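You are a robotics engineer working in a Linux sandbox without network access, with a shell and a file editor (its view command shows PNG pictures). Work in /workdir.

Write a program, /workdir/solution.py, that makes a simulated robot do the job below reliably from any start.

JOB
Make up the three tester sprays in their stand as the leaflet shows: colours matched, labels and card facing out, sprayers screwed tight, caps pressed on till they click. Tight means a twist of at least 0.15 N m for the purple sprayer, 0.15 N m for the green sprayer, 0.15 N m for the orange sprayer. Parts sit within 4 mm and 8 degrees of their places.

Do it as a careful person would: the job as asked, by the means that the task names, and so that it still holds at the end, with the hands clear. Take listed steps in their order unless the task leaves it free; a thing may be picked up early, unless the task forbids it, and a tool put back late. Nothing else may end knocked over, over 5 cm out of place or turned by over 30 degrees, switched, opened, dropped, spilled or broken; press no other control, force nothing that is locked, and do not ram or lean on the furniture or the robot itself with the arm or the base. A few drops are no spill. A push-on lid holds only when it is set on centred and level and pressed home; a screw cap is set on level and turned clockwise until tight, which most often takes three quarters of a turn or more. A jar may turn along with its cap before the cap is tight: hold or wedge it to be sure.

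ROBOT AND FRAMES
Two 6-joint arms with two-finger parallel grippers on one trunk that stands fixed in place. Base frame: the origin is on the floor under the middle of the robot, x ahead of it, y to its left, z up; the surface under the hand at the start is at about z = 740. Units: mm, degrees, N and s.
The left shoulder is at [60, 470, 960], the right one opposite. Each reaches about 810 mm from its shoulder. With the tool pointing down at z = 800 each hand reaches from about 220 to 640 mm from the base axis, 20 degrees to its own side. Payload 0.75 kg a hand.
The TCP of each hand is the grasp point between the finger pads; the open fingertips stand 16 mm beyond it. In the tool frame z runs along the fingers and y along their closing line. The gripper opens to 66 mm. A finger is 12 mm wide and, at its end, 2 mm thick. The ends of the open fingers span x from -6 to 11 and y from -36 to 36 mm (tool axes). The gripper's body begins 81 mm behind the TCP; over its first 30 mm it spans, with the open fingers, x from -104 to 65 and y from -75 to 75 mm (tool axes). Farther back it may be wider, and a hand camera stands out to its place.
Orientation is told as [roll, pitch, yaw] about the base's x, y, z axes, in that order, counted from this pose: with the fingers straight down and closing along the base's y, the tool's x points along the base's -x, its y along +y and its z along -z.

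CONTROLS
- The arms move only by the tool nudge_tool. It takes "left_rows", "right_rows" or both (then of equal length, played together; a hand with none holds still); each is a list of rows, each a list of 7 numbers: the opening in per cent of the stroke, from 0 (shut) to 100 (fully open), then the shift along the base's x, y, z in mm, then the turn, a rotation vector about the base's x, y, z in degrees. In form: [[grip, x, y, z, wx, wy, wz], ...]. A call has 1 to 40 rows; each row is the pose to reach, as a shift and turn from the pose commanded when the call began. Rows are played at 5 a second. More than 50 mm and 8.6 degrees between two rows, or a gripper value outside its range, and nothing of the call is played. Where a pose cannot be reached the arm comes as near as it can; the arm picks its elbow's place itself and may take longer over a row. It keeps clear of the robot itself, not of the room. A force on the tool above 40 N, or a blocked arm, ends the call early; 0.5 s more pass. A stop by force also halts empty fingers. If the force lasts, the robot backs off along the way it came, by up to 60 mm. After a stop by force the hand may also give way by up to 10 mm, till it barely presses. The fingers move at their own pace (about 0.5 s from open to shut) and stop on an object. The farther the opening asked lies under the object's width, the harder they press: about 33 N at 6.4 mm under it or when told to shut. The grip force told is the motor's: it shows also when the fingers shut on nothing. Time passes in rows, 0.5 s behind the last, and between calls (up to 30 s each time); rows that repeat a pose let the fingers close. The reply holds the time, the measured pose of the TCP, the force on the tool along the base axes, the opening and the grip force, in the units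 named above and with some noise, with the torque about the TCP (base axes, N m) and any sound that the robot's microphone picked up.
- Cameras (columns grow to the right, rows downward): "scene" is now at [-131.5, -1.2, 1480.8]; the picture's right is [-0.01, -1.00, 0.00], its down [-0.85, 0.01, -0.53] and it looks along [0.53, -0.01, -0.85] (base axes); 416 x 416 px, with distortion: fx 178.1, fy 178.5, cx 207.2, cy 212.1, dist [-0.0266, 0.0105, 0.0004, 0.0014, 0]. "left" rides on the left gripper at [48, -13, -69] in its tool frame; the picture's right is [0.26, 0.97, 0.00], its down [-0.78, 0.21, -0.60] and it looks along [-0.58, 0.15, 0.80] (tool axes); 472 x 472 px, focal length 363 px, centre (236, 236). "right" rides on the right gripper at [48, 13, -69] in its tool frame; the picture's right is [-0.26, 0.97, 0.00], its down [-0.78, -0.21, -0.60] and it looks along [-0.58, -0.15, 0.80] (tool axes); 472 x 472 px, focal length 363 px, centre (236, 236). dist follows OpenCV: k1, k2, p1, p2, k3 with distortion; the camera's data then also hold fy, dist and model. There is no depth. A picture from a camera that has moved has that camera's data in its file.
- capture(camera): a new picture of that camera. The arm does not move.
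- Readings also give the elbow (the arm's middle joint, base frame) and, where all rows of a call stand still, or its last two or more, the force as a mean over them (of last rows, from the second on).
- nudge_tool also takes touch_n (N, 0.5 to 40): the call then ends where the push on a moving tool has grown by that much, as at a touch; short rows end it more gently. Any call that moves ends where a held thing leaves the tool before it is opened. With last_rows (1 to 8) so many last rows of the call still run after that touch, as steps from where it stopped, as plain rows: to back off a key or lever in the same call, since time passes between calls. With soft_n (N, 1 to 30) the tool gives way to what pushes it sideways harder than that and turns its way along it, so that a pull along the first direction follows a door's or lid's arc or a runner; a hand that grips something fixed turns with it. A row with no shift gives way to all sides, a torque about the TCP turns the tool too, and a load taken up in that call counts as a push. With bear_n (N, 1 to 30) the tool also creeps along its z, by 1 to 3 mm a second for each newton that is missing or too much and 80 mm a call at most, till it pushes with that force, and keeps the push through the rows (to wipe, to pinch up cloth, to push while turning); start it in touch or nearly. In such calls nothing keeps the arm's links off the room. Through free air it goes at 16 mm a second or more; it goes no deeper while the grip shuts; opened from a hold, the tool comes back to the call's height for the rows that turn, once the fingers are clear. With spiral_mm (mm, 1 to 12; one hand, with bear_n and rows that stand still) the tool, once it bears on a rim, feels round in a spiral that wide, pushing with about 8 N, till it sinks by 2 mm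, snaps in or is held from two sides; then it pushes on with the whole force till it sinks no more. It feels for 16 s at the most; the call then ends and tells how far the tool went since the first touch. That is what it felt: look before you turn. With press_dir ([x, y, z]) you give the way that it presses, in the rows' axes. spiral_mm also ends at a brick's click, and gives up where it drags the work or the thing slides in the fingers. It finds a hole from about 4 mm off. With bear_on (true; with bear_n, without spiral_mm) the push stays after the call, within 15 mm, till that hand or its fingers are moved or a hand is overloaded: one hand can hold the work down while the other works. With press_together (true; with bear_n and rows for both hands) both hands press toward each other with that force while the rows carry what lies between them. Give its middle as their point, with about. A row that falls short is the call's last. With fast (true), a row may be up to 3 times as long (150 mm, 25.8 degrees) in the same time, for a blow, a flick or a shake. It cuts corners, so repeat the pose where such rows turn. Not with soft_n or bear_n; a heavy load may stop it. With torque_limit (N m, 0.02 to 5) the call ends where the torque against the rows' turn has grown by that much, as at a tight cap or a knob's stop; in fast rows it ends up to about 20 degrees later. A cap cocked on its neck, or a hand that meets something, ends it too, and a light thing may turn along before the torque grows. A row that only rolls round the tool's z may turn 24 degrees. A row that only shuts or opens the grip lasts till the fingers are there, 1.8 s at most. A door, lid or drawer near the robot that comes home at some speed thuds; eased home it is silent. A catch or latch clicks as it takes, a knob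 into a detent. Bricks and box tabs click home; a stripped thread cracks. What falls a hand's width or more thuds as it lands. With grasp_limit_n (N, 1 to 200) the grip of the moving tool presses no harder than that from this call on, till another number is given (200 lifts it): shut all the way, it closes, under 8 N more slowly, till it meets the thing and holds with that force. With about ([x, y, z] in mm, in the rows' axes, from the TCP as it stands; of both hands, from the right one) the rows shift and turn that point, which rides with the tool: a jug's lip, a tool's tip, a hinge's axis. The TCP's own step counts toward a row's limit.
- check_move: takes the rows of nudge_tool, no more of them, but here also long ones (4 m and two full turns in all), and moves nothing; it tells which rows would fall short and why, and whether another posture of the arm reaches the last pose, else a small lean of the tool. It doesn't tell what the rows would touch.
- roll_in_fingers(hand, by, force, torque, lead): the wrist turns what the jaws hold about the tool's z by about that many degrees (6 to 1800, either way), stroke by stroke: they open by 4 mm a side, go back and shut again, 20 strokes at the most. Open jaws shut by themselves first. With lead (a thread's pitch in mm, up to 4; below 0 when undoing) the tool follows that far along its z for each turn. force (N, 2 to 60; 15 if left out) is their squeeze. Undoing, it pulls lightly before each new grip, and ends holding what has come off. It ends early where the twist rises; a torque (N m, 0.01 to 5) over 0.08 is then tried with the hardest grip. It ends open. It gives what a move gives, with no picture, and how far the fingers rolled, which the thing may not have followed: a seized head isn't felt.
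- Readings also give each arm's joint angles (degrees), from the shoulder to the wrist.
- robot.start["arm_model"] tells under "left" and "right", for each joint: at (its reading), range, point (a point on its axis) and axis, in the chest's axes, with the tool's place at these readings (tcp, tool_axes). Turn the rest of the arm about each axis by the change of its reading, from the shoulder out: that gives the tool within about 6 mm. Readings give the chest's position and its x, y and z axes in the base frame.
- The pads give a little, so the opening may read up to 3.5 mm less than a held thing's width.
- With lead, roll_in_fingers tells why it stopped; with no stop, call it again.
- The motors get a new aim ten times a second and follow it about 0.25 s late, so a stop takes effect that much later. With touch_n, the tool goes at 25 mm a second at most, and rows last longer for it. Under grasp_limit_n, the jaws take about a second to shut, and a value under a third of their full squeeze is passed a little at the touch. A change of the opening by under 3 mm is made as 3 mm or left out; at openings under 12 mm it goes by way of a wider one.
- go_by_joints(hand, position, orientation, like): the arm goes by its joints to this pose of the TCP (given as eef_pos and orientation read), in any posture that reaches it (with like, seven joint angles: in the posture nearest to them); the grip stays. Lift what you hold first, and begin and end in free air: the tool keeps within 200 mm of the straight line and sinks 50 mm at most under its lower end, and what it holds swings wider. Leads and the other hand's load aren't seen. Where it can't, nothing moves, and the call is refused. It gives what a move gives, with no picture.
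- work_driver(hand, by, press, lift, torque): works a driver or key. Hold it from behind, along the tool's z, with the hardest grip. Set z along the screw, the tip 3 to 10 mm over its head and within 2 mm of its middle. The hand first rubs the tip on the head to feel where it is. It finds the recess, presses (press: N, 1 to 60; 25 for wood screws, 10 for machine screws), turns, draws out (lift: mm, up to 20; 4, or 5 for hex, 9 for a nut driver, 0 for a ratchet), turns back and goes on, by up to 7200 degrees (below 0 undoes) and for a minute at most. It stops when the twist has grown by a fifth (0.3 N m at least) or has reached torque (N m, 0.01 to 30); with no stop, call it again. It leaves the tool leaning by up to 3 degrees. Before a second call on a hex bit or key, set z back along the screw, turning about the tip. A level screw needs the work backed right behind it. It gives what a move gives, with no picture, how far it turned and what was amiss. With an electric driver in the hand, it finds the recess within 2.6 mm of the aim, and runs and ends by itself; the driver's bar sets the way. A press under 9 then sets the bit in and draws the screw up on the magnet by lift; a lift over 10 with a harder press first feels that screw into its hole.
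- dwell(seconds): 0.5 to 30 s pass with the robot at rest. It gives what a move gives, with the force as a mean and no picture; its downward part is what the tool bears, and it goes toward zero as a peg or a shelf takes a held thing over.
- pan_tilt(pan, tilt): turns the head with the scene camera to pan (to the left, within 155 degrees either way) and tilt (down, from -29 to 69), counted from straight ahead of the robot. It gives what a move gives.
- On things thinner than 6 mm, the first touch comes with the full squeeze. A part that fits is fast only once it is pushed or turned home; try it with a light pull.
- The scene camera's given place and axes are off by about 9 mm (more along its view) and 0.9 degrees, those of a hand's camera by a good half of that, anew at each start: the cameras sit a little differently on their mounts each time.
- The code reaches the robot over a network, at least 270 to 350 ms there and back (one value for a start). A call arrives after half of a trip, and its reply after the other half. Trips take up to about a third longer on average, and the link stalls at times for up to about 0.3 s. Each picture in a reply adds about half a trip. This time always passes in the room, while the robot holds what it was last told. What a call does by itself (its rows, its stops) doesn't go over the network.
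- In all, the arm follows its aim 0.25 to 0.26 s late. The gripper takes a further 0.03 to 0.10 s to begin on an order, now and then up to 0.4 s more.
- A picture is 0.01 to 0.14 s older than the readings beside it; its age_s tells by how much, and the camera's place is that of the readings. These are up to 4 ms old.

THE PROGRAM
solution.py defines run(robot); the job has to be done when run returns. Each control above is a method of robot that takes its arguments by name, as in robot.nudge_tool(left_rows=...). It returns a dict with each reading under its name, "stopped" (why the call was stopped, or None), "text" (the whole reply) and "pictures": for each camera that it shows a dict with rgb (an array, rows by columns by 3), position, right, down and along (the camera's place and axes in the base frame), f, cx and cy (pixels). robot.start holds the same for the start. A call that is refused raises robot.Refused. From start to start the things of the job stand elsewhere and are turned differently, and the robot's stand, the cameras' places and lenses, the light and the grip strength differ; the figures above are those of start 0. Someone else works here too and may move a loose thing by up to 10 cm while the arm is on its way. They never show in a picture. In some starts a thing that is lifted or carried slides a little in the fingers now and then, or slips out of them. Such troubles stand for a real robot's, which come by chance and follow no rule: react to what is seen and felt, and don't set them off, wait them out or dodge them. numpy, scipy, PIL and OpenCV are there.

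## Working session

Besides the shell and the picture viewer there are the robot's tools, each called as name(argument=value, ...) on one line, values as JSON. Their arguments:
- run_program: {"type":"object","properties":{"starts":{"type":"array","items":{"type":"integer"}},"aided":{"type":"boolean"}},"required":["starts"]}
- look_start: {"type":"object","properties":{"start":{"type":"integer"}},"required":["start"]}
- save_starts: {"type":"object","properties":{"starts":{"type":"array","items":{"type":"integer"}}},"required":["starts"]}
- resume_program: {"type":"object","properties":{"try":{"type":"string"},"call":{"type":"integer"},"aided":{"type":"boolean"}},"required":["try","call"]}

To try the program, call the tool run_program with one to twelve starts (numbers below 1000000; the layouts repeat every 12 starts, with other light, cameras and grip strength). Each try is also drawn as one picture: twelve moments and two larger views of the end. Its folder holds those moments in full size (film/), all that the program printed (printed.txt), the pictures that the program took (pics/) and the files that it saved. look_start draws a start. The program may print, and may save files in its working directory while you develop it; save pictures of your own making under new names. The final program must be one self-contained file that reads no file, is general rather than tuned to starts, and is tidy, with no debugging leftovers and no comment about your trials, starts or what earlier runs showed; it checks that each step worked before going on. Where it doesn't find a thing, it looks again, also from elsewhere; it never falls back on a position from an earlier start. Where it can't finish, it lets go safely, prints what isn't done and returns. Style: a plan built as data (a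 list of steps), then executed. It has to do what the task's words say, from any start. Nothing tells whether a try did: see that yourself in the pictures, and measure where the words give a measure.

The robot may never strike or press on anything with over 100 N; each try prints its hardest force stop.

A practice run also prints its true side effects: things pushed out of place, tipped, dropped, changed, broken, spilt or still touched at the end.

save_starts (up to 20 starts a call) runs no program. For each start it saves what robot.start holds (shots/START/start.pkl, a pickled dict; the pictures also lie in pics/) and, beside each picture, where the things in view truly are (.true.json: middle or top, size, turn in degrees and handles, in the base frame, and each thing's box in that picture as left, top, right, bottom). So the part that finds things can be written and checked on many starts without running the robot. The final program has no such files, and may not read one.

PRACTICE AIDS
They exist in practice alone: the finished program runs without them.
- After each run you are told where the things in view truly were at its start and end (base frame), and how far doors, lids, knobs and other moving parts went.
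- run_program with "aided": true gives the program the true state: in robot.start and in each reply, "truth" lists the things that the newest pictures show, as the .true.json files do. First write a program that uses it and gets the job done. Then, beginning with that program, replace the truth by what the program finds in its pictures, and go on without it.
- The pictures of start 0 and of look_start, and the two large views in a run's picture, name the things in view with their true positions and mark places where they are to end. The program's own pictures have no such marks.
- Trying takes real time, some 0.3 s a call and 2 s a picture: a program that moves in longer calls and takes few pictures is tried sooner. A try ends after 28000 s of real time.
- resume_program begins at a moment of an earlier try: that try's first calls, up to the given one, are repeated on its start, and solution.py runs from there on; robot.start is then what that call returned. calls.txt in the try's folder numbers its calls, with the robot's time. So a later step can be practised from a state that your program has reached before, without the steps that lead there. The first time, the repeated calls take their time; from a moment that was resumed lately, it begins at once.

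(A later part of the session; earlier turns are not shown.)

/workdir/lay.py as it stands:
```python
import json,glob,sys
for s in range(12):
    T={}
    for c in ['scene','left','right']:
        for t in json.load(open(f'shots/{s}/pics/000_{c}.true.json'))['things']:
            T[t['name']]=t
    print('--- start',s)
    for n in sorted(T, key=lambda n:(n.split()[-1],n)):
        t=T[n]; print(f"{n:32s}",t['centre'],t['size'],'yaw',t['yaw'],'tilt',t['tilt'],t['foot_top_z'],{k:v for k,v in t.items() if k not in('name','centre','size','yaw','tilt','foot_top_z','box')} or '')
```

View /workdir/m.png

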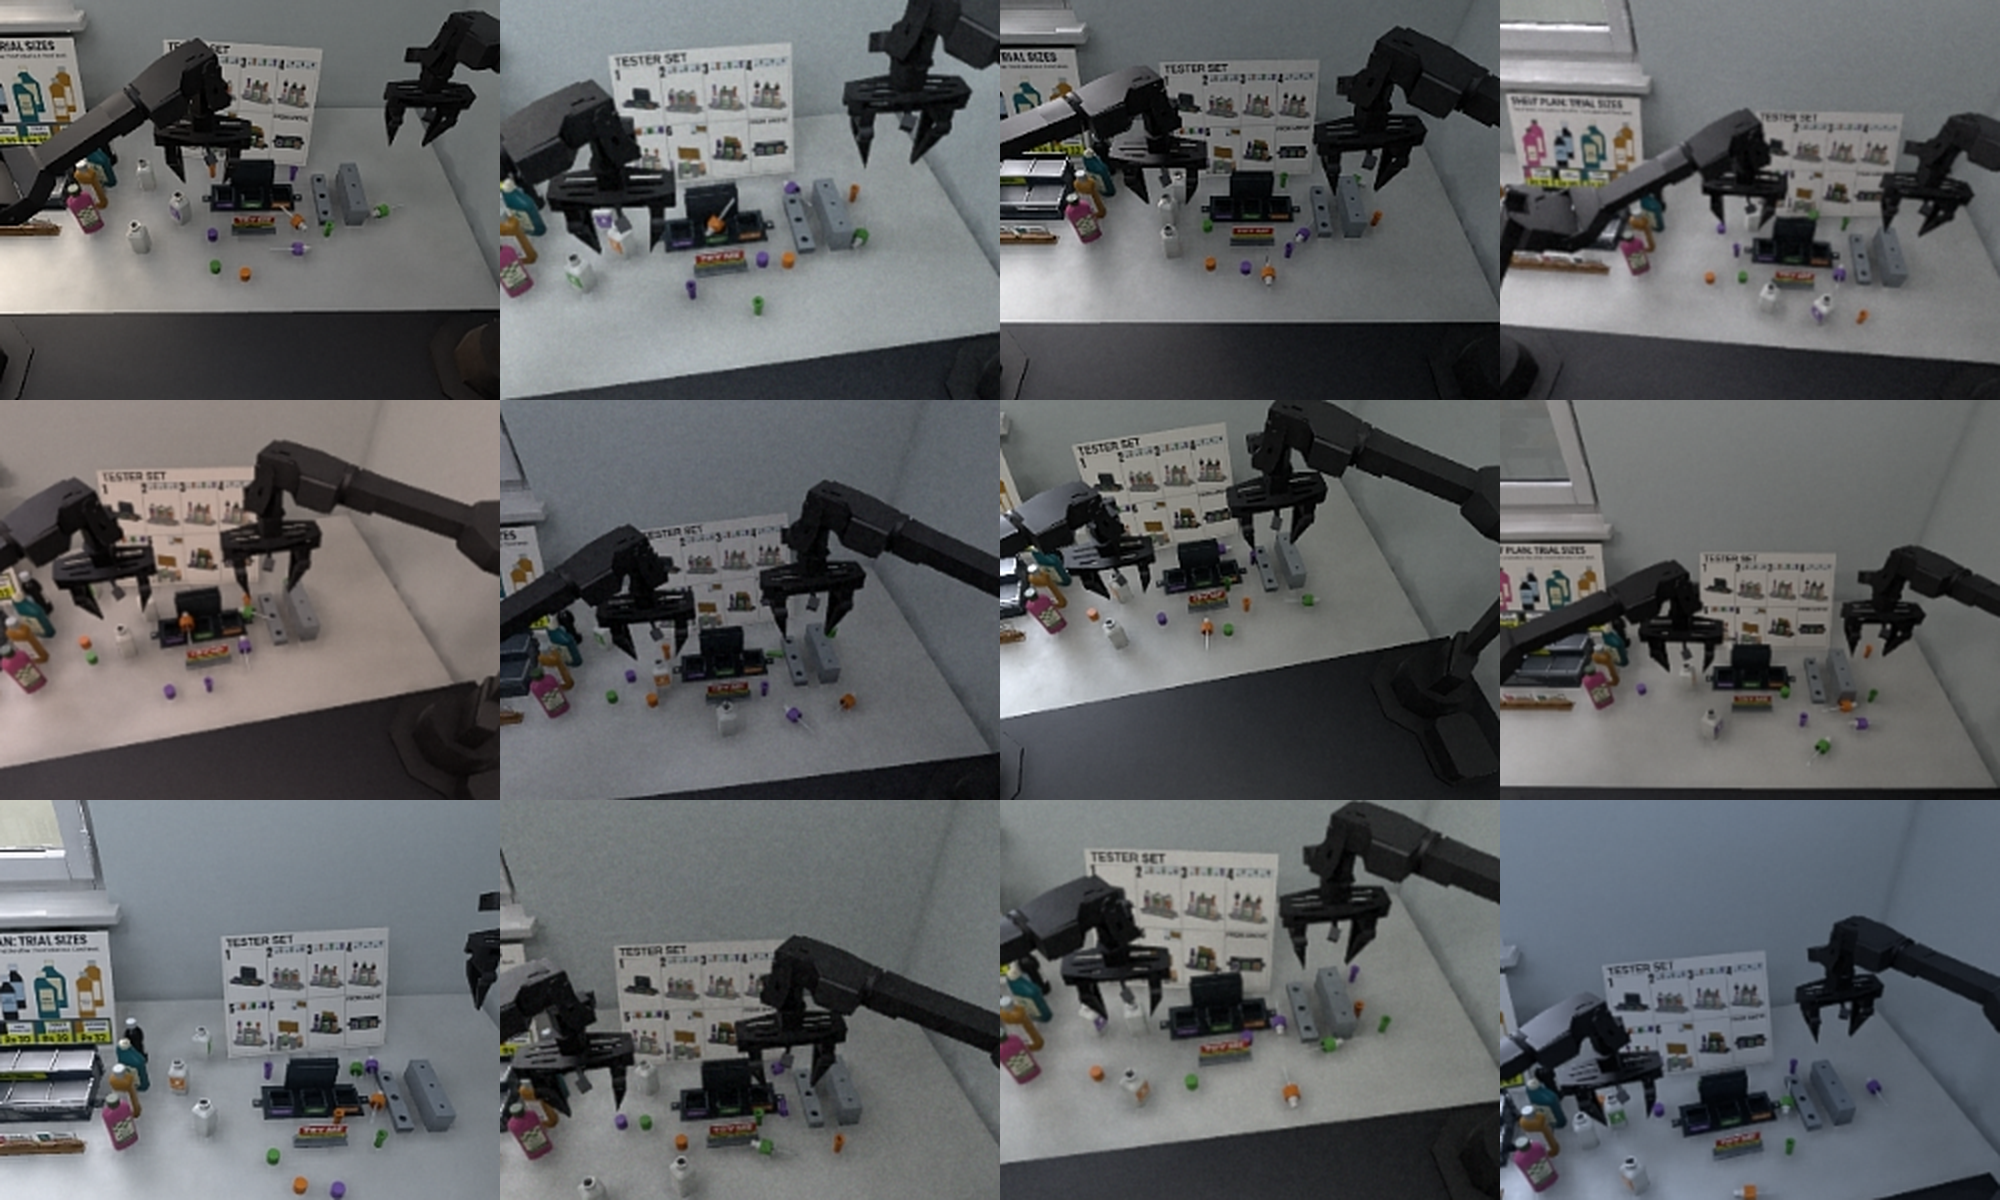

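```bash
cd /workdir; cat > solution.py <<'E'
import numpy as np, pickle
from scipy.spatial.transform import Rotation as Rot
R0=np.diag([-1.,1,-1])
def Rof(rpy): return Rot.from_euler('xyz',rpy,degrees=True).as_matrix()@R0
class Arm:
    def __init__(s,robot,h):
        s.r=robot;s.h=h;s.last=robot.start
        s.p=np.array(robot.start[h+'_eef_pos']);s.R=Rof(robot.start[h+'_orientation']);s.g=100
    def go(s,p,rpy,**k):
        p=np.array(p,float);R=Rof(rpy)
        d=p-s.p;w=Rot.from_matrix(R@s.R.T).as_rotvec(degrees=True)
        n=int(max(np.linalg.norm(d)/40,np.linalg.norm(w)/8))+1
        rows=[[s.g,*(d*i/n),*(w*i/n)] for i in range(1,n+1)]
        rows=[[float(x) for x in r] for r in rows]
        o=s.r.nudge_tool(**{s.h+'_rows':rows},**k)
        s.p=p;s.R=R;s.last=o
        print('GO',s.h,p,rpy,'->',o[s.h+'_eef_pos'],o[s.h+'_orientation'],o['stopped'],list(o['pictures']))
        return o
def run(robot):
    L=Arm(robot,'left');R=Arm(robot,'right')
    o=L.go([350,300,1030],[0,0,0]); print(o['text']); print(o.keys())
    o=robot.capture(camera='scene'); print(o['text'])
    for p,rpy in [([560,-100,980],[0,-35,10]),([650,-20,960],[0,-45,10]),([650,-170,960],[0,-45,10]),([640,-170,880],[0,-35,10]),([640,-20,880],[0,-35,10]),([520,-60,900],[0,0,0]),([420,-60,880],[0,-10,0]),([540,-290,900],[0,0,0])]:
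        o=R.go(p,rpy)
        if 'right' not in o['pictures']: o=robot.capture(camera='right')
    print(robot.check_move(right_rows=[[100,500,0,0,0,0,0]]))
    print([a for a in dir(robot) if not a.startswith('_')])
E
```

```text
(no output)
```

run_program(starts=[0], aided=true)

```text
start 0: the program ran to its end; ended at 21 s after 19 calls; force stops 0; side effects: none; picture: runs/003_start0/film.png
truly, at the start (base frame, mm): lavender tester bottle middle [491.0, 128.0, 786.0], turned -134.0 degrees; purple scent cartridge middle [634.0, -178.0, 762.0], turned -17.0 degrees; lime tester bottle middle [613.0, 231.0, 786.0], turned 11.0 degrees; green scent cartridge middle [434.0, -247.0, 762.0], turned 145.0 degrees; sandal tester bottle middle [399.0, 222.0, 786.0], turned 84.0 degrees; orange scent cartridge middle [649.0, 50.0, 762.0], turned -148.0 degrees; tester card middle [449.0, -60.0, 772.0], turned -90.0 degrees; purple sprayer middle [381.0, -147.0, 756.0], turned -90.0 degrees; purple spray cap middle [428.0, 46.0, 752.0], turned -85.0 degrees; green sprayer middle [507.0, -419.0, 756.0], turned 109.0 degrees; green spray cap middle [332.0, 37.0, 752.0], turned 60.0 degrees; orange sprayer middle [481.0, -164.0, 756.0], turned -145.0 degrees; orange spray cap middle [311.0, -34.0, 752.0], turned -178.0 degrees; trial floor cleaner bottle middle [465.0, 360.0, 813.0], turned -55.0 degrees; trial bathroom cleaner bottle middle [545.0, 360.0, 813.0], turned 80.0 degrees
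truly, at the end (base frame, mm): lavender tester bottle middle [491.0, 128.0, 786.0], turned -134.0 degrees; purple scent cartridge middle [634.0, -178.0, 762.0], turned -17.0 degrees; lime tester bottle middle [613.0, 231.0, 786.0], turned 11.0 degrees; green scent cartridge middle [434.0, -247.0, 762.0], turned 145.0 degrees; sandal tester bottle middle [399.0, 222.0, 786.0], turned 84.0 degrees; orange scent cartridge middle [649.0, 50.0, 762.0], turned -148.0 degrees; tester card middle [449.0, -60.0, 772.0], turned -90.0 degrees; purple sprayer middle [381.0, -147.0, 756.0], turned -90.0 degrees; purple spray cap middle [428.0, 46.0, 752.0], turned -85.0 degrees; green sprayer middle [507.0, -419.0, 756.0], turned 109.0 degrees; green spray cap middle [332.0, 37.0, 752.0], turned 60.0 degrees; orange sprayer middle [481.0, -164.0, 756.0], turned -145.0 degrees; orange spray cap middle [311.0, -34.0, 752.0], turned -178.0 degrees; trial floor cleaner bottle middle [465.0, 360.0, 813.0], turned -55.0 degrees; trial bathroom cleaner bottle middle [545.0, 360.0, 813.0], turned 80.0 degrees; trial toilet cleaner price card middle [452.0, 492.0, 770.0], turned -90.0 degrees
 no clear posture reaches the last pose from here)', 'truth': [{'name': 'lavender tester bottle', 'centre': [491.0, 128.0, 786.0], 'size': [41.0, 41.0, 92.0], 'yaw': -134.0, 'tilt': 0, 'foot_top_z': [740.0, 832.0]}, {'name': 'purple scent cartridge', 'centre': [634.0, -178.0, 762.0], 'size': [22.0, 21.0, 44.0], 'yaw': -17.0, 'tilt': 0, 'foot_top_z': [740.0, 784.0]}, {'name': 'lime tester bottle', 'centre': [613.0, 231.0, 786.0], 'size': [41.0, 41.0, 92.0], 'yaw': 11.0, 'tilt': 0, 'foot_top_z': [740.0, 832.0]}, {'name': 'green scent cartridge', 'centre': [434.0, -247.0, 762.0], 'size': [22.0, 21.0, 44.0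], 'yaw': 145.0, 'tilt': 0, 'foot_top_z': [740.0, 784.0]}, {'name': 'sandal tester bottle', 'centre': [399.0, 222.0, 786.0], 'size': [41.0, 41.0, 92.0], 'yaw': 84.0, 'tilt': 0, 'foot_top_z': [740.0, 832.0]}, {'name': 'orange scent cartridge', 'centre': [649.0, 50.0, 762.0], 'size': [22.0, 21.0, 44.0], 'yaw': -148.0, 'tilt': 0, 'foot_top_z': [740.0, 784.0]}, {'name': 'tester card', 'centre': [449.0, -60.0, 772.0], 'size': [100.0, 1.0, 55.0], 'yaw': -90.0, 'tilt': 2, 'foot_top_z': [745.0, 800.0]}, {'name': 'purple sprayer', 'centre': [381.0, -147.0, 756.0], 'size': [31.0, 31.0, 101.0], 'yaw': -90.0, 'tilt': 90, 'foot_top_z': [740.0, 771.0]}, {'name': 'purple spray cap', 'centre': [428.0, 46.0, 752.0], 'size': [26.0, 26.0, 25.0], 'yaw': -85.0, 'tilt': 0, 'foot_top_z': [740.0, 765.0]}, {'name': 'green sprayer', 'centre': [507.0, -419.0, 756.0], 'size': [31.0, 31.0, 101.0], 'yaw': 109.0, 'tilt': 90, 'foot_top_z': [740.0, 771.0]}, {'name': 'green spray cap', 'centre': [332.0, 37.0, 752.0], 'size': [26.0, 26.0, 25.0], 'yaw': 60.0, 'tilt': 0, 'foot_top_z': [740.0, 765.0]}, {'name': 'orange sprayer', 'centre': [481.0, -164.0, 756.0], 'size': [31.0, 31.0, 101.0], 'yaw': -145.0, 'tilt': 90, 'foot_top_z': [740.0, 771.0]}, {'name': 'orange spray cap', 'centre': [311.0, -34.0, 752.0], 'size': [26.0, 26.0, 25.0], 'yaw': -178.0, 'tilt': 0, 'foot_top_z': [740.0, 765.0]}, {'name': 'trial floor cleaner bottle', 'centre': [465.0, 360.0, 813.0], 'size': [56.0, 34.0, 146.0], 'yaw': -55.0, 'tilt': 0, 'foot_top_z': [740.0, 886.0]}, {'name': 'trial bathroom cleaner bottle', 'centre': [545.0, 360.0, 813.0], 'size': [49.0, 35.0, 146.0], 'yaw': 80.0, 'tilt': 0, 'foot_top_z': [740.0, 886.0]}, {'name': 'trial toilet cleaner price card', 'centre': [452.0, 492.0, 770.0], 'size': [78.0, 1.0, 51.0], 'yaw':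 -90.0, 'tilt': 2, 'foot_top_z': [745.0, 796.0]}], 'pictures': {}}
['Refused', 'start']
```

```bash
cd /workdir; ls runs/003_start0 runs/003_start0/*/; cut -c1-900 runs/003_start0/printed.txt; cat runs/003_start0/calls.txt | cut -c1-200
```

```text
runs/003_start0:
calls.txt
film
film.png
pics
printed.txt
solution.py

runs/003_start0/film/:
00_0s.png
01_0s.png
02_2s.png
03_2s.png
04_9s.png
05_9s.png
06_16s.png
07_16s.png
08_21s.png
09_21s.png
10_21s.png
11_21s.png

runs/003_start0/pics/:
000_left.json
000_left.png
000_right.json
000_right.png
000_scene.json
000_scene.png
002_scene.json
002_scene.png
004_right.json
004_right.png
006_right.json
006_right.png
009_right.json
009_right.png
011_right.json
011_right.png
013_right.json
013_right.png
016_right.json
016_right.png
018_right.json
018_right.png
020_right.json
020_right.png
GO left [ 350.  300. 1030.] [0, 0, 0] -> [349.9, 298.0, 1035.6] [-0.5, 0.3, 0.3] None []
clock: 2.1
left_eef_pos: [349.9, 298.0, 1035.6]
left_orientation: [-0.5, 0.3, 0.3]
left_ft_force: [1.4, -1.1, 1.5]
left_ft_torque: [-0.01, 0.02, 0.01]
left_finger_gap: 66.0
left_grasp_force: 0.0
left_joint angles: [30.3, -4.0, 0.0, 99.3, 0.7, 84.7, 30.5]
left_elbow: [93.1, 451.1, 1263.1]
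right_eef_pos: [468.1, -356.7, 1017.0]
right_orientation: [-0.4, 0.9, 0.0]
right_ft_force: [2.0, 0.7, 0.7]
right_ft_torque: [-0.03, 0.01, -0.04]
right_finger_gap: 66.0
right_grasp_force: 0.2
right_joint angles: [15.6, 13.4, 0.0, 80.6, -0.1, 87.0, 15.5]
right_elbow: [182.8, -436.0, 1238.2]
left joints allow a turn about the tool's z of: [200.0, -140.0]
chest position: [0.2, 0.1, 959.9]
chest axes: [[1.0, 0.0, 0.0], [0.0, 1.0, 0.0], [0.0, 0.0, 1.0]]
head pan, tilt: [-0.9, 58.2]
dict_keys(['stopped', 'text', 'clock', 'left_eef_pos', 'left_orientation', 'left_ft_force', 'left_ft_torque', 'left_finger_gap', 'left_grasp_force', 'left_joint angles', 'left_elbow', 'right_eef_pos', 'right_orientation', 'right_ft_force', 'right_ft_torque', 'right_finger_gap', 'right_grasp_force', 'right_joint angles', 'right_elbow', "left joints allow a turn about the tool's z of", 'chest position', 'chest axes', 'head pan, tilt', 'truth', 'pictures'])
taken
GO right [ 560. -100.  980.] [0, -35, 10] -> [554.4, -104.5, 972.2] [-0.5, -34.4, 10.2] None []
GO right [650. -20. 960.] [0, -45, 10] -> [622.6, -50.9, 957.7] [-0.6, -41.5, 10.3] None []
GO right [ 650. -170.  960.] [0, -45, 10] -> [620.7, -195.6, 950.4] [-0.6, -40.7, 10.3] None []
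GO right [ 640. -170.  880.] [0, -35, 10] -> [603.5, -194.5, 882.7] [-0.2, -31.6, 10.4] None []
GO right [640. -20. 880.] [0, -35, 10] -> [608.0, -52.8, 878.1] [-0.6, -31.5, 10.1] None []
GO right [520. -60. 900.] [0, 0, 0] -> [487.7, -87.4, 890.8] [-1.1, 2.9, 0.5] None []
GO right [420. -60. 880.] [0, -10, 0] -> [388.3, -90.0, 876.1] [-1.1, -6.6, 0.3] None []
GO right [ 540. -290.  900.] [0, 0, 0] -> [505.7, -320.6, 905.4] [-0.2, 3.0, -0.2] None []
{'stopped': None, 'text': 'right hand would fall short: row 1 (row 1: the arm is stretched; short by 390.0 mm and 0.0 degrees; no clear posture reaches the last pose from here)', 'right hand would fall short': 'row 1 (row 1: the arm is stretched; short by 390.0 mm and 0.0 degrees; no clear posture reaches the last pose from here)', 'truth': [{'name': 'lavender tester bottle', 'centre': [491.0, 128.0, 786.0], 'size': [41.0, 41.0, 92.0], 'yaw': -134.0, 'tilt': 0, 'foot_top_z': [740.0, 832.0]}, {'name': 'purple scent cartridge', 'centre': [634.0, -178.0, 762.0], 'size': [22.0, 21.0, 44.0], 'yaw': -17.0, 'tilt': 0, 'foot_top_z': [740.0, 784.0]}, {'name': 'lime tester bottle', 'centre': [613.0, 231.0, 786.0], 'size': [41.0, 41.0, 92.0], 'yaw': 11.0, 'tilt': 0, 'foot_top_z': [740.0, 832.0]}, {'name': 'green scent cartridge', 'centre': [434.0, -247.0, 762.0], 'size': [22.0, 21.0, 44.0], 'yaw': 
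['Refused', 'start']
1 2.1 s nudge_tool
2 2.5 s capture
3 4.8 s nudge_tool
4 5.1 s capture
5 6.8 s nudge_tool
6 7.1 s capture
7 9.1 s nudge_tool
8 9.4 s capture
9 11.0 s nudge_tool
10 11.3 s capture
11 13.2 s nudge_tool
12 13.6 s capture
13 15.6 s nudge_tool
14 15.9 s capture
15 17.6 s nudge_tool
16 17.9 s capture
17 20.3 s nudge_tool
18 20.6 s capture
19 21.1 s check_move
```

View /workdir/runs/003_start0/film.png

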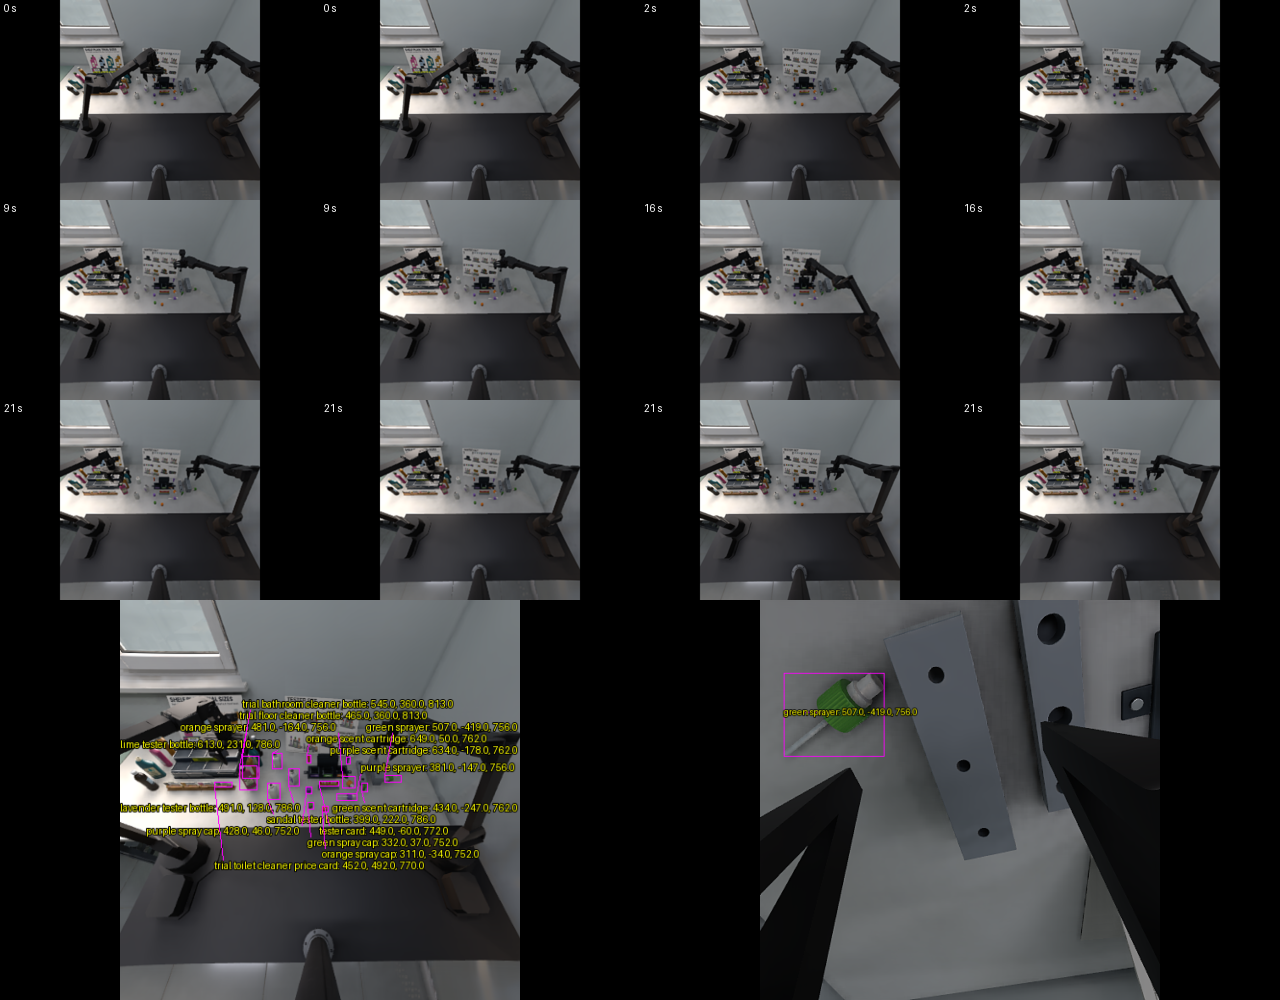

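```bash
cd /workdir; cat > mont.py <<'E'
import sys
from PIL import Image, ImageDraw
def mont(files,out='m.png',cols=3,size=600,rot=True):
    rows=(len(files)+cols-1)//cols
    im=Image.new('RGB',(cols*size,rows*size))
    for i,f in enumerate(files):
        a=Image.open(f).convert('RGB')
        if rot and 'scene' not in f and 'film' not in f: a=a.rotate(180)
        a=a.resize((size,size),Image.LANCZOS)
        ImageDraw.Draw(a).text((4,4),f.split('/')[-1],fill=(255,255,0))
        im.paste(a,((i%cols)*size,(i//cols)*size))
    im.save(out)
if __name__=='__main__':
    mont(sys.argv[3:],cols=int(sys.argv[1]),size=int(sys.argv[2]))
E
python3 mont.py 3 640 runs/003_start0/pics/0{04,06,09,11,13,16,18,20}_right.png runs/003_start0/pics/002_scene.png
```

```text
(no output)
```

View /workdir/m.png

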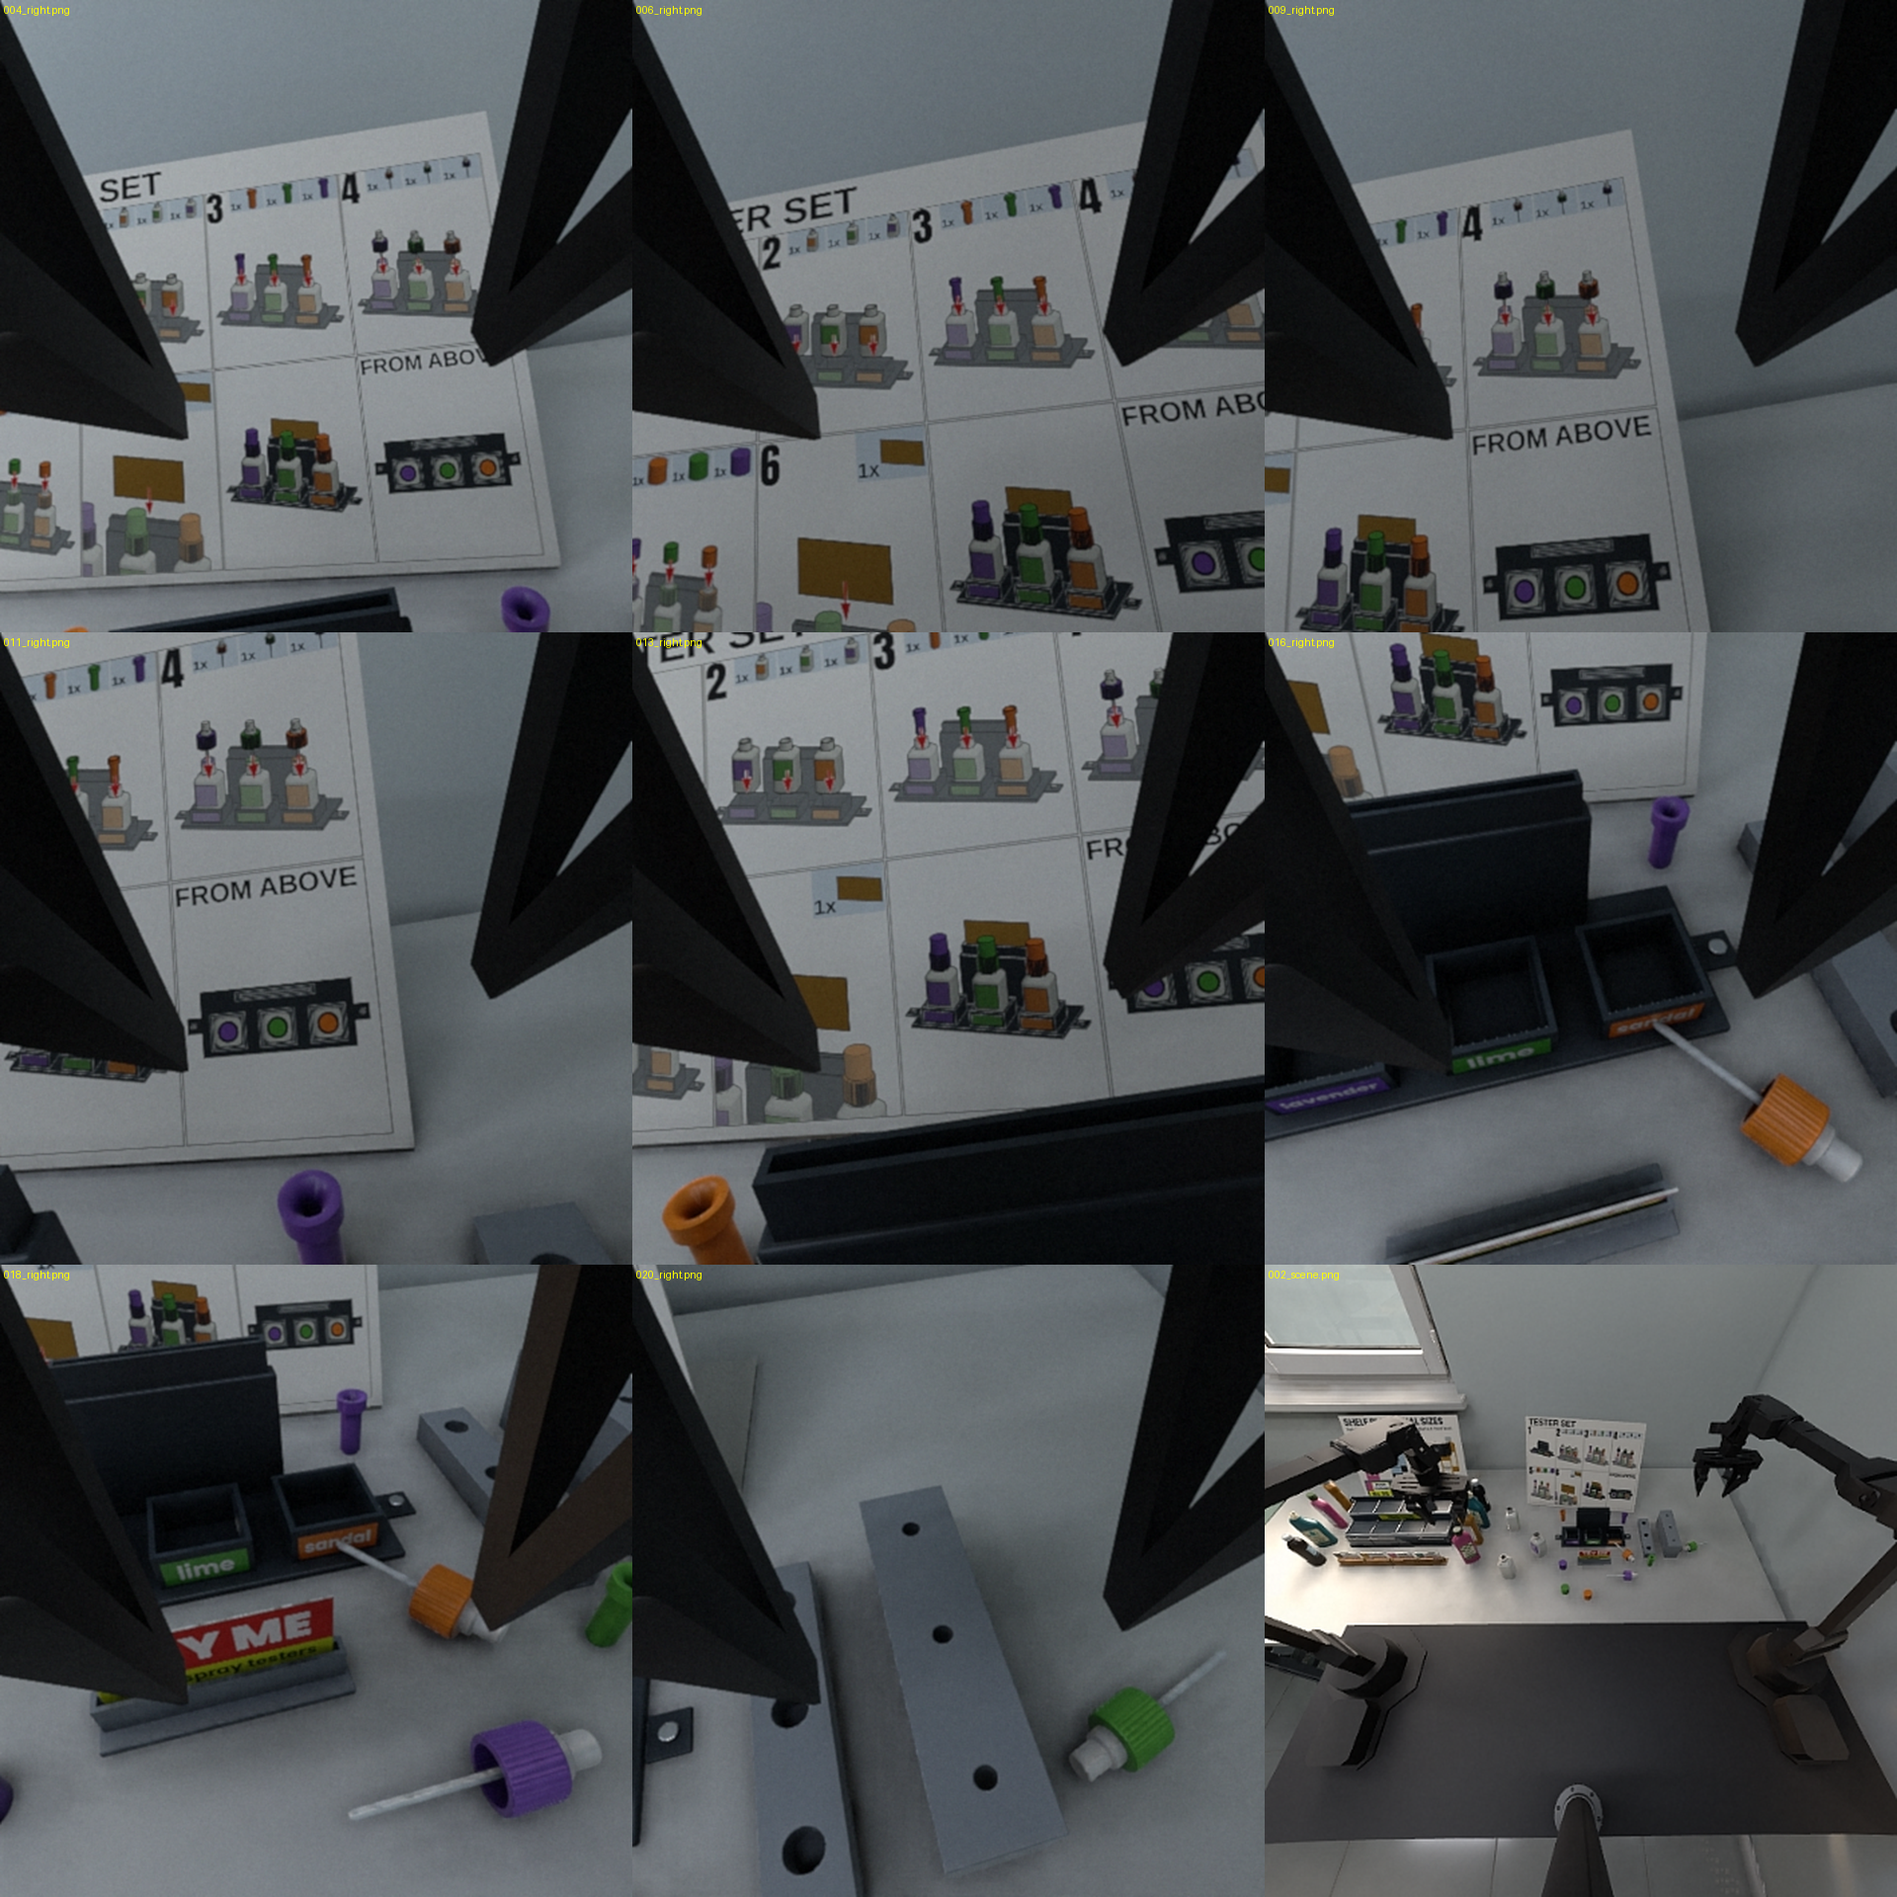

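```bash
cd /workdir; mkdir -p dev
cat > dev/kin.py <<'E'
import numpy as np
from scipy.spatial.transform import Rotation as Rot
R0=np.diag([-1.,1,-1])
def Rof(rpy): return Rot.from_euler('xyz',rpy,degrees=True).as_matrix()@R0
def rx(a): a=np.radians(a);c,s=np.cos(a),np.sin(a);return np.array([[1,0,0],[0,c,-s],[0,s,c]])
def ry(a): a=np.radians(a);c,s=np.cos(a),np.sin(a);return np.array([[c,0,s],[0,1,0],[-s,0,c]])
def rz(a): a=np.radians(a);c,s=np.cos(a),np.sin(a);return np.array([[c,-s,0],[s,c,0],[0,0,1]])
def rv(w): return Rot.from_rotvec(w,degrees=True).as_matrix()
def lg(R): return Rot.from_matrix(R).as_rotvec(degrees=True)
SH={'left':np.array([60.,470,960]),'right':np.array([60.,-470,960])}
L1=np.hypot(300,60);OFF=np.degrees(np.arctan2(60,300));L2=300.;L3=199.8
def canon(h,q):
    s=-1 if h=='left' else 1
    return np.array([s*q[0],q[1],q[3],s*q[4],q[5],s*q[6]])
def fk(h,a):
    A=rz(a[0]);e=SH[h]+A@ry(a[1]+OFF)[:,2]*L1
    B=A@ry(a[1]+a[2]);w=e+B[:,2]*L2
    R=B@rz(a[3])@ry(a[4])@rz(a[5])
    return w+R[:,2]*L3,R
def ik(h,p,R,maxr=605.):
    w=p-R[:,2]*L3-SH[h];d=np.linalg.norm(w)
    if d>maxr: return None
    a0=np.degrees(np.arctan2(w[1],w[0]));th=np.degrees(np.arctan2(np.hypot(w[0],w[1]),w[2]))
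    u=np.degrees(np.arccos((L1*L1+d*d-L2*L2)/(2*L1*d)));v=np.degrees(np.arccos((L2*L2+d*d-L1*L1)/(2*L2*d)))
    a1=th-u-OFF;a2=u+v+OFF
    M=(rz(a0)@ry(a1+a2)).T@R
    a4=np.degrees(np.arccos(np.clip(M[2,2],-1,1)));a3=np.degrees(np.arctan2(M[1,2],M[0,2]));a5=np.degrees(np.arctan2(M[2,1],-M[2,0]))
    return np.array([a0,a1,a2,a3,a4,a5])
def tool(az,tilt,spin=0): return rz(az)@ry(180-tilt)@rz(spin)
E
cat > dev/base.py <<'E'
import pickle
LOG=[]
class Arm:
    def __init__(s,robot,h):
        s.r=robot;s.h=h;s.last=robot.start
        s.p=np.array(robot.start[h+'_eef_pos']);s.R=Rof(robot.start[h+'_orientation']);s.g=100
    def go(s,p,R,hold=0,**k):
        p=np.array(p,float)
        a=ik(s.h,p,R,598)
        if a is None or a[4]>120 or abs(a[5])>170: print('unreachable',p,a); return None
        d=p-s.p;w=lg(R@s.R.T)
        n=int(max(np.linalg.norm(d)/35,np.linalg.norm(w)/7))+1
        rows=[[s.g,*(d*i/n),*(w*i/n)] for i in range(1,n+1)]
        rows+=[rows[-1]]*hold
        rows=[[float(x) for x in r] for r in rows]
        o=s.r.nudge_tool(**{s.h+'_rows':rows},**k)
        s.p=p;s.R=R;s.last=o
        LOG.append(dict(kind='go',h=s.h,p=p,R=R,o={k:v for k,v in o.items() if k!='truth'}))
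        if o['stopped']: print('STOP',o['stopped'])
        return o
    def shot(s,cam=None):
        cam=cam or s.h
        o=s.r.capture(camera=cam)
        LOG.append(dict(kind='shot',h=cam,o=o,read=s.last))
        return o
def save(): pickle.dump(LOG,open('log.pkl','wb'))
E
cat > dev/e1.py <<'E'
def run(robot):
    L=Arm(robot,'left');R=Arm(robot,'right')
    rng=np.random.default_rng(0)
    L.go([300,350,1080],tool(0,0))
    for A,other in ((R,L),(L,R)):
        n=0
        while n<28:
            sg=1 if A is R else -1
            tgt=np.array([rng.uniform(560,720),rng.uniform(-170,60),800])
            az=sg*rng.uniform(-15,60);tilt=rng.uniform(-10,35);spin=rng.uniform(-30,30)
            Rt=tool(az,tilt,spin)
            look=Rt@np.array([-.58,-.15*sg,.8])
            cam=tgt-look*rng.uniform(220,400)
            p=cam-Rt@np.array([48,13*sg,-69])
            a=ik(A.h,p,Rt,590)
            if p[2]<920 or p[2]>1100 or a is None or a[4]>115 or a[4]<15 or p[0]>620: continue
            A.go(p,Rt,hold=2);A.shot();n+=1
        A.go([350,-350*sg,1080],tool(0,0))
    # small moves
    p=np.array([480,-120,930.]);Rt=tool(40,30)
    R.go(p,Rt,hold=2)
    for ax in range(3):
        for d in [2,4,6,8,10,12,10,8,6,4,2,0,-2,-4,-6,-8,-4,0]:
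            R.go(p+np.eye(3)[ax]*d,Rt)
    # look at each other
    R.go([400,-100,1000],tool(0,0));L.go([400,150,1050],tool(-90,40));L.shot()
    R.go([400,-100,1000],tool(90,0));L.shot()
    R.go([400,-100,1000],tool(-90,0));L.shot()
    save()
E
cat dev/kin.py dev/base.py dev/e1.py > solution.py
```

```text
(no output)
```

run_program(starts=[0,8])

```text
start 0: the program ran to its end; ended at 240 s after 177 calls; force stops 0; side effects: none; picture: runs/004_start0/film.png
truly, at the start (base frame, mm): lavender tester bottle middle [491.0, 128.0, 786.0], turned -134.0 degrees; purple scent cartridge middle [634.0, -178.0, 762.0], turned -17.0 degrees; lime tester bottle middle [613.0, 231.0, 786.0], turned 11.0 degrees; green scent cartridge middle [434.0, -247.0, 762.0], turned 145.0 degrees; sandal tester bottle middle [399.0, 222.0, 786.0], turned 84.0 degrees; orange scent cartridge middle [649.0, 50.0, 762.0], turned -148.0 degrees; tester card middle [449.0, -60.0, 772.0], turned -90.0 degrees; purple sprayer middle [381.0, -147.0, 756.0], turned -90.0 degrees; purple spray cap middle [428.0, 46.0, 752.0], turned -85.0 degrees; green sprayer middle [507.0, -419.0, 756.0], turned 109.0 degrees; green spray cap middle [332.0, 37.0, 752.0], turned 60.0 degrees; orange sprayer middle [481.0, -164.0, 756.0], turned -145.0 degrees; orange spray cap middle [311.0, -34.0, 752.0], turned -178.0 degrees; trial floor cleaner bottle middle [465.0, 360.0, 813.0], turned -55.0 degrees; trial bathroom cleaner bottle middle [545.0, 360.0, 813.0], turned 80.0 degrees
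truly, at the end (base frame, mm): lavender tester bottle middle [491.0, 128.0, 786.0], turned -134.0 degrees; purple scent cartridge middle [634.0, -178.0, 762.0], turned -17.0 degrees; lime tester bottle middle [613.0, 231.0, 786.0], turned 11.0 degrees; green scent cartridge middle [434.0, -247.0, 762.0], turned 145.0 degrees; sandal tester bottle middle [399.0, 222.0, 786.0], turned 84.0 degrees; orange scent cartridge middle [649.0, 50.0, 762.0], turned -148.0 degrees; tester card middle [449.0, -60.0, 772.0], turned -90.0 degrees; purple sprayer middle [381.0, -147.0, 756.0], turned -90.0 degrees; purple spray cap middle [428.0, 46.0, 752.0], turned -85.0 degrees; green sprayer middle [507.0, -419.0, 756.0], turned 109.0 degrees; green spray cap middle [332.0, 37.0, 752.0], turned 60.0 degrees; orange sprayer middle [481.0, -164.0, 756.0], turned -145.0 degrees; orange spray cap middle [311.0, -34.0, 752.0], turned -178.0 degrees; trial floor cleaner bottle middle [465.0, 360.0, 813.0], turned -55.0 degrees; trial bathroom cleaner bottle middle [545.0, 360.0, 813.0], turned 80.0 degrees; trial toilet cleaner bottle middle [630.0, 356.0, 815.0], turned -115.0 degrees

start 8: the program ran to its end; ended at 253 s after 177 calls; force stops 0; side effects: none; picture: runs/004_start8/film.png
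truly, at the start (base frame, mm): lavender tester bottle middle [444.0, 36.0, 786.0], turned 50.0 degrees; purple scent cartridge middle [595.0, -115.0, 762.0], turned 96.0 degrees; lime tester bottle middle [677.0, 45.0, 786.0], turned -15.0 degrees; green scent cartridge middle [386.0, -333.0, 762.0], turned 26.0 degrees; sandal tester bottle middle [562.0, 97.0, 786.0], turned -100.0 degrees; orange scent cartridge middle [444.0, -255.0, 762.0], turned 127.0 degrees; tester card middle [399.0, -210.0, 772.0], turned -90.0 degrees; purple sprayer middle [590.0, -373.0, 756.0], turned -13.0 degrees; purple spray cap middle [278.0, -222.0, 752.0], turned -167.0 degrees; green sprayer middle [582.0, -330.0, 756.0], turned -18.0 degrees; green spray cap middle [359.0, -104.0, 752.0], turned 67.0 degrees; orange sprayer middle [478.0, -351.0, 756.0], turned -28.0 degrees; orange spray cap middle [291.0, -150.0, 752.0], turned 0.0 degrees; trial disinfectant price card middle [404.0, 618.0, 770.0], turned -90.0 degrees; trial bathroom cleaner price card middle [402.0, 526.0, 770.0], turned -90.0 degrees; trial disinfectant bottle middle [410.0, 745.0, 806.0], turned 40.0 degrees
truly, at the end (base frame, mm): lavender tester bottle middle [444.0, 36.0, 786.0], turned 50.0 degrees; purple scent cartridge middle [595.0, -115.0, 762.0], turned 96.0 degrees; lime tester bottle middle [677.0, 45.0, 786.0], turned -15.0 degrees; green scent cartridge middle [386.0, -333.0, 762.0], turned 26.0 degrees; sandal tester bottle middle [562.0, 97.0, 786.0], turned -100.0 degrees; orange scent cartridge middle [444.0, -255.0, 762.0], turned 127.0 degrees; tester card middle [399.0, -210.0, 772.0], turned -90.0 degrees; purple sprayer middle [590.0, -373.0, 756.0], turned -13.0 degrees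; purple spray cap middle [278.0, -222.0, 752.0], turned -167.0 degrees; green sprayer middle [582.0, -330.0, 756.0], turned -18.0 degrees; green spray cap middle [359.0, -104.0, 752.0], turned 67.0 degrees; orange sprayer middle [478.0, -351.0, 756.0], turned -28.0 degrees; orange spray cap middle [291.0, -150.0, 752.0], turned 0.0 degrees; trial floor cleaner bottle middle [415.0, 210.0, 813.0], turned -55.0 degrees; trial bathroom cleaner bottle middle [495.0, 210.0, 813.0], turned 80.0 degrees; trial toilet cleaner bottle middle [580.0, 206.0, 815.0], turned -115.0 degrees
```

```bash
cd /workdir; ls runs runs/*start8
```

```text
runs:
002_start1
003_start0
004_start0
004_start8

runs/004_start8:
calls.txt
film
film.png
log.pkl
pics
printed.txt
solution.py
```

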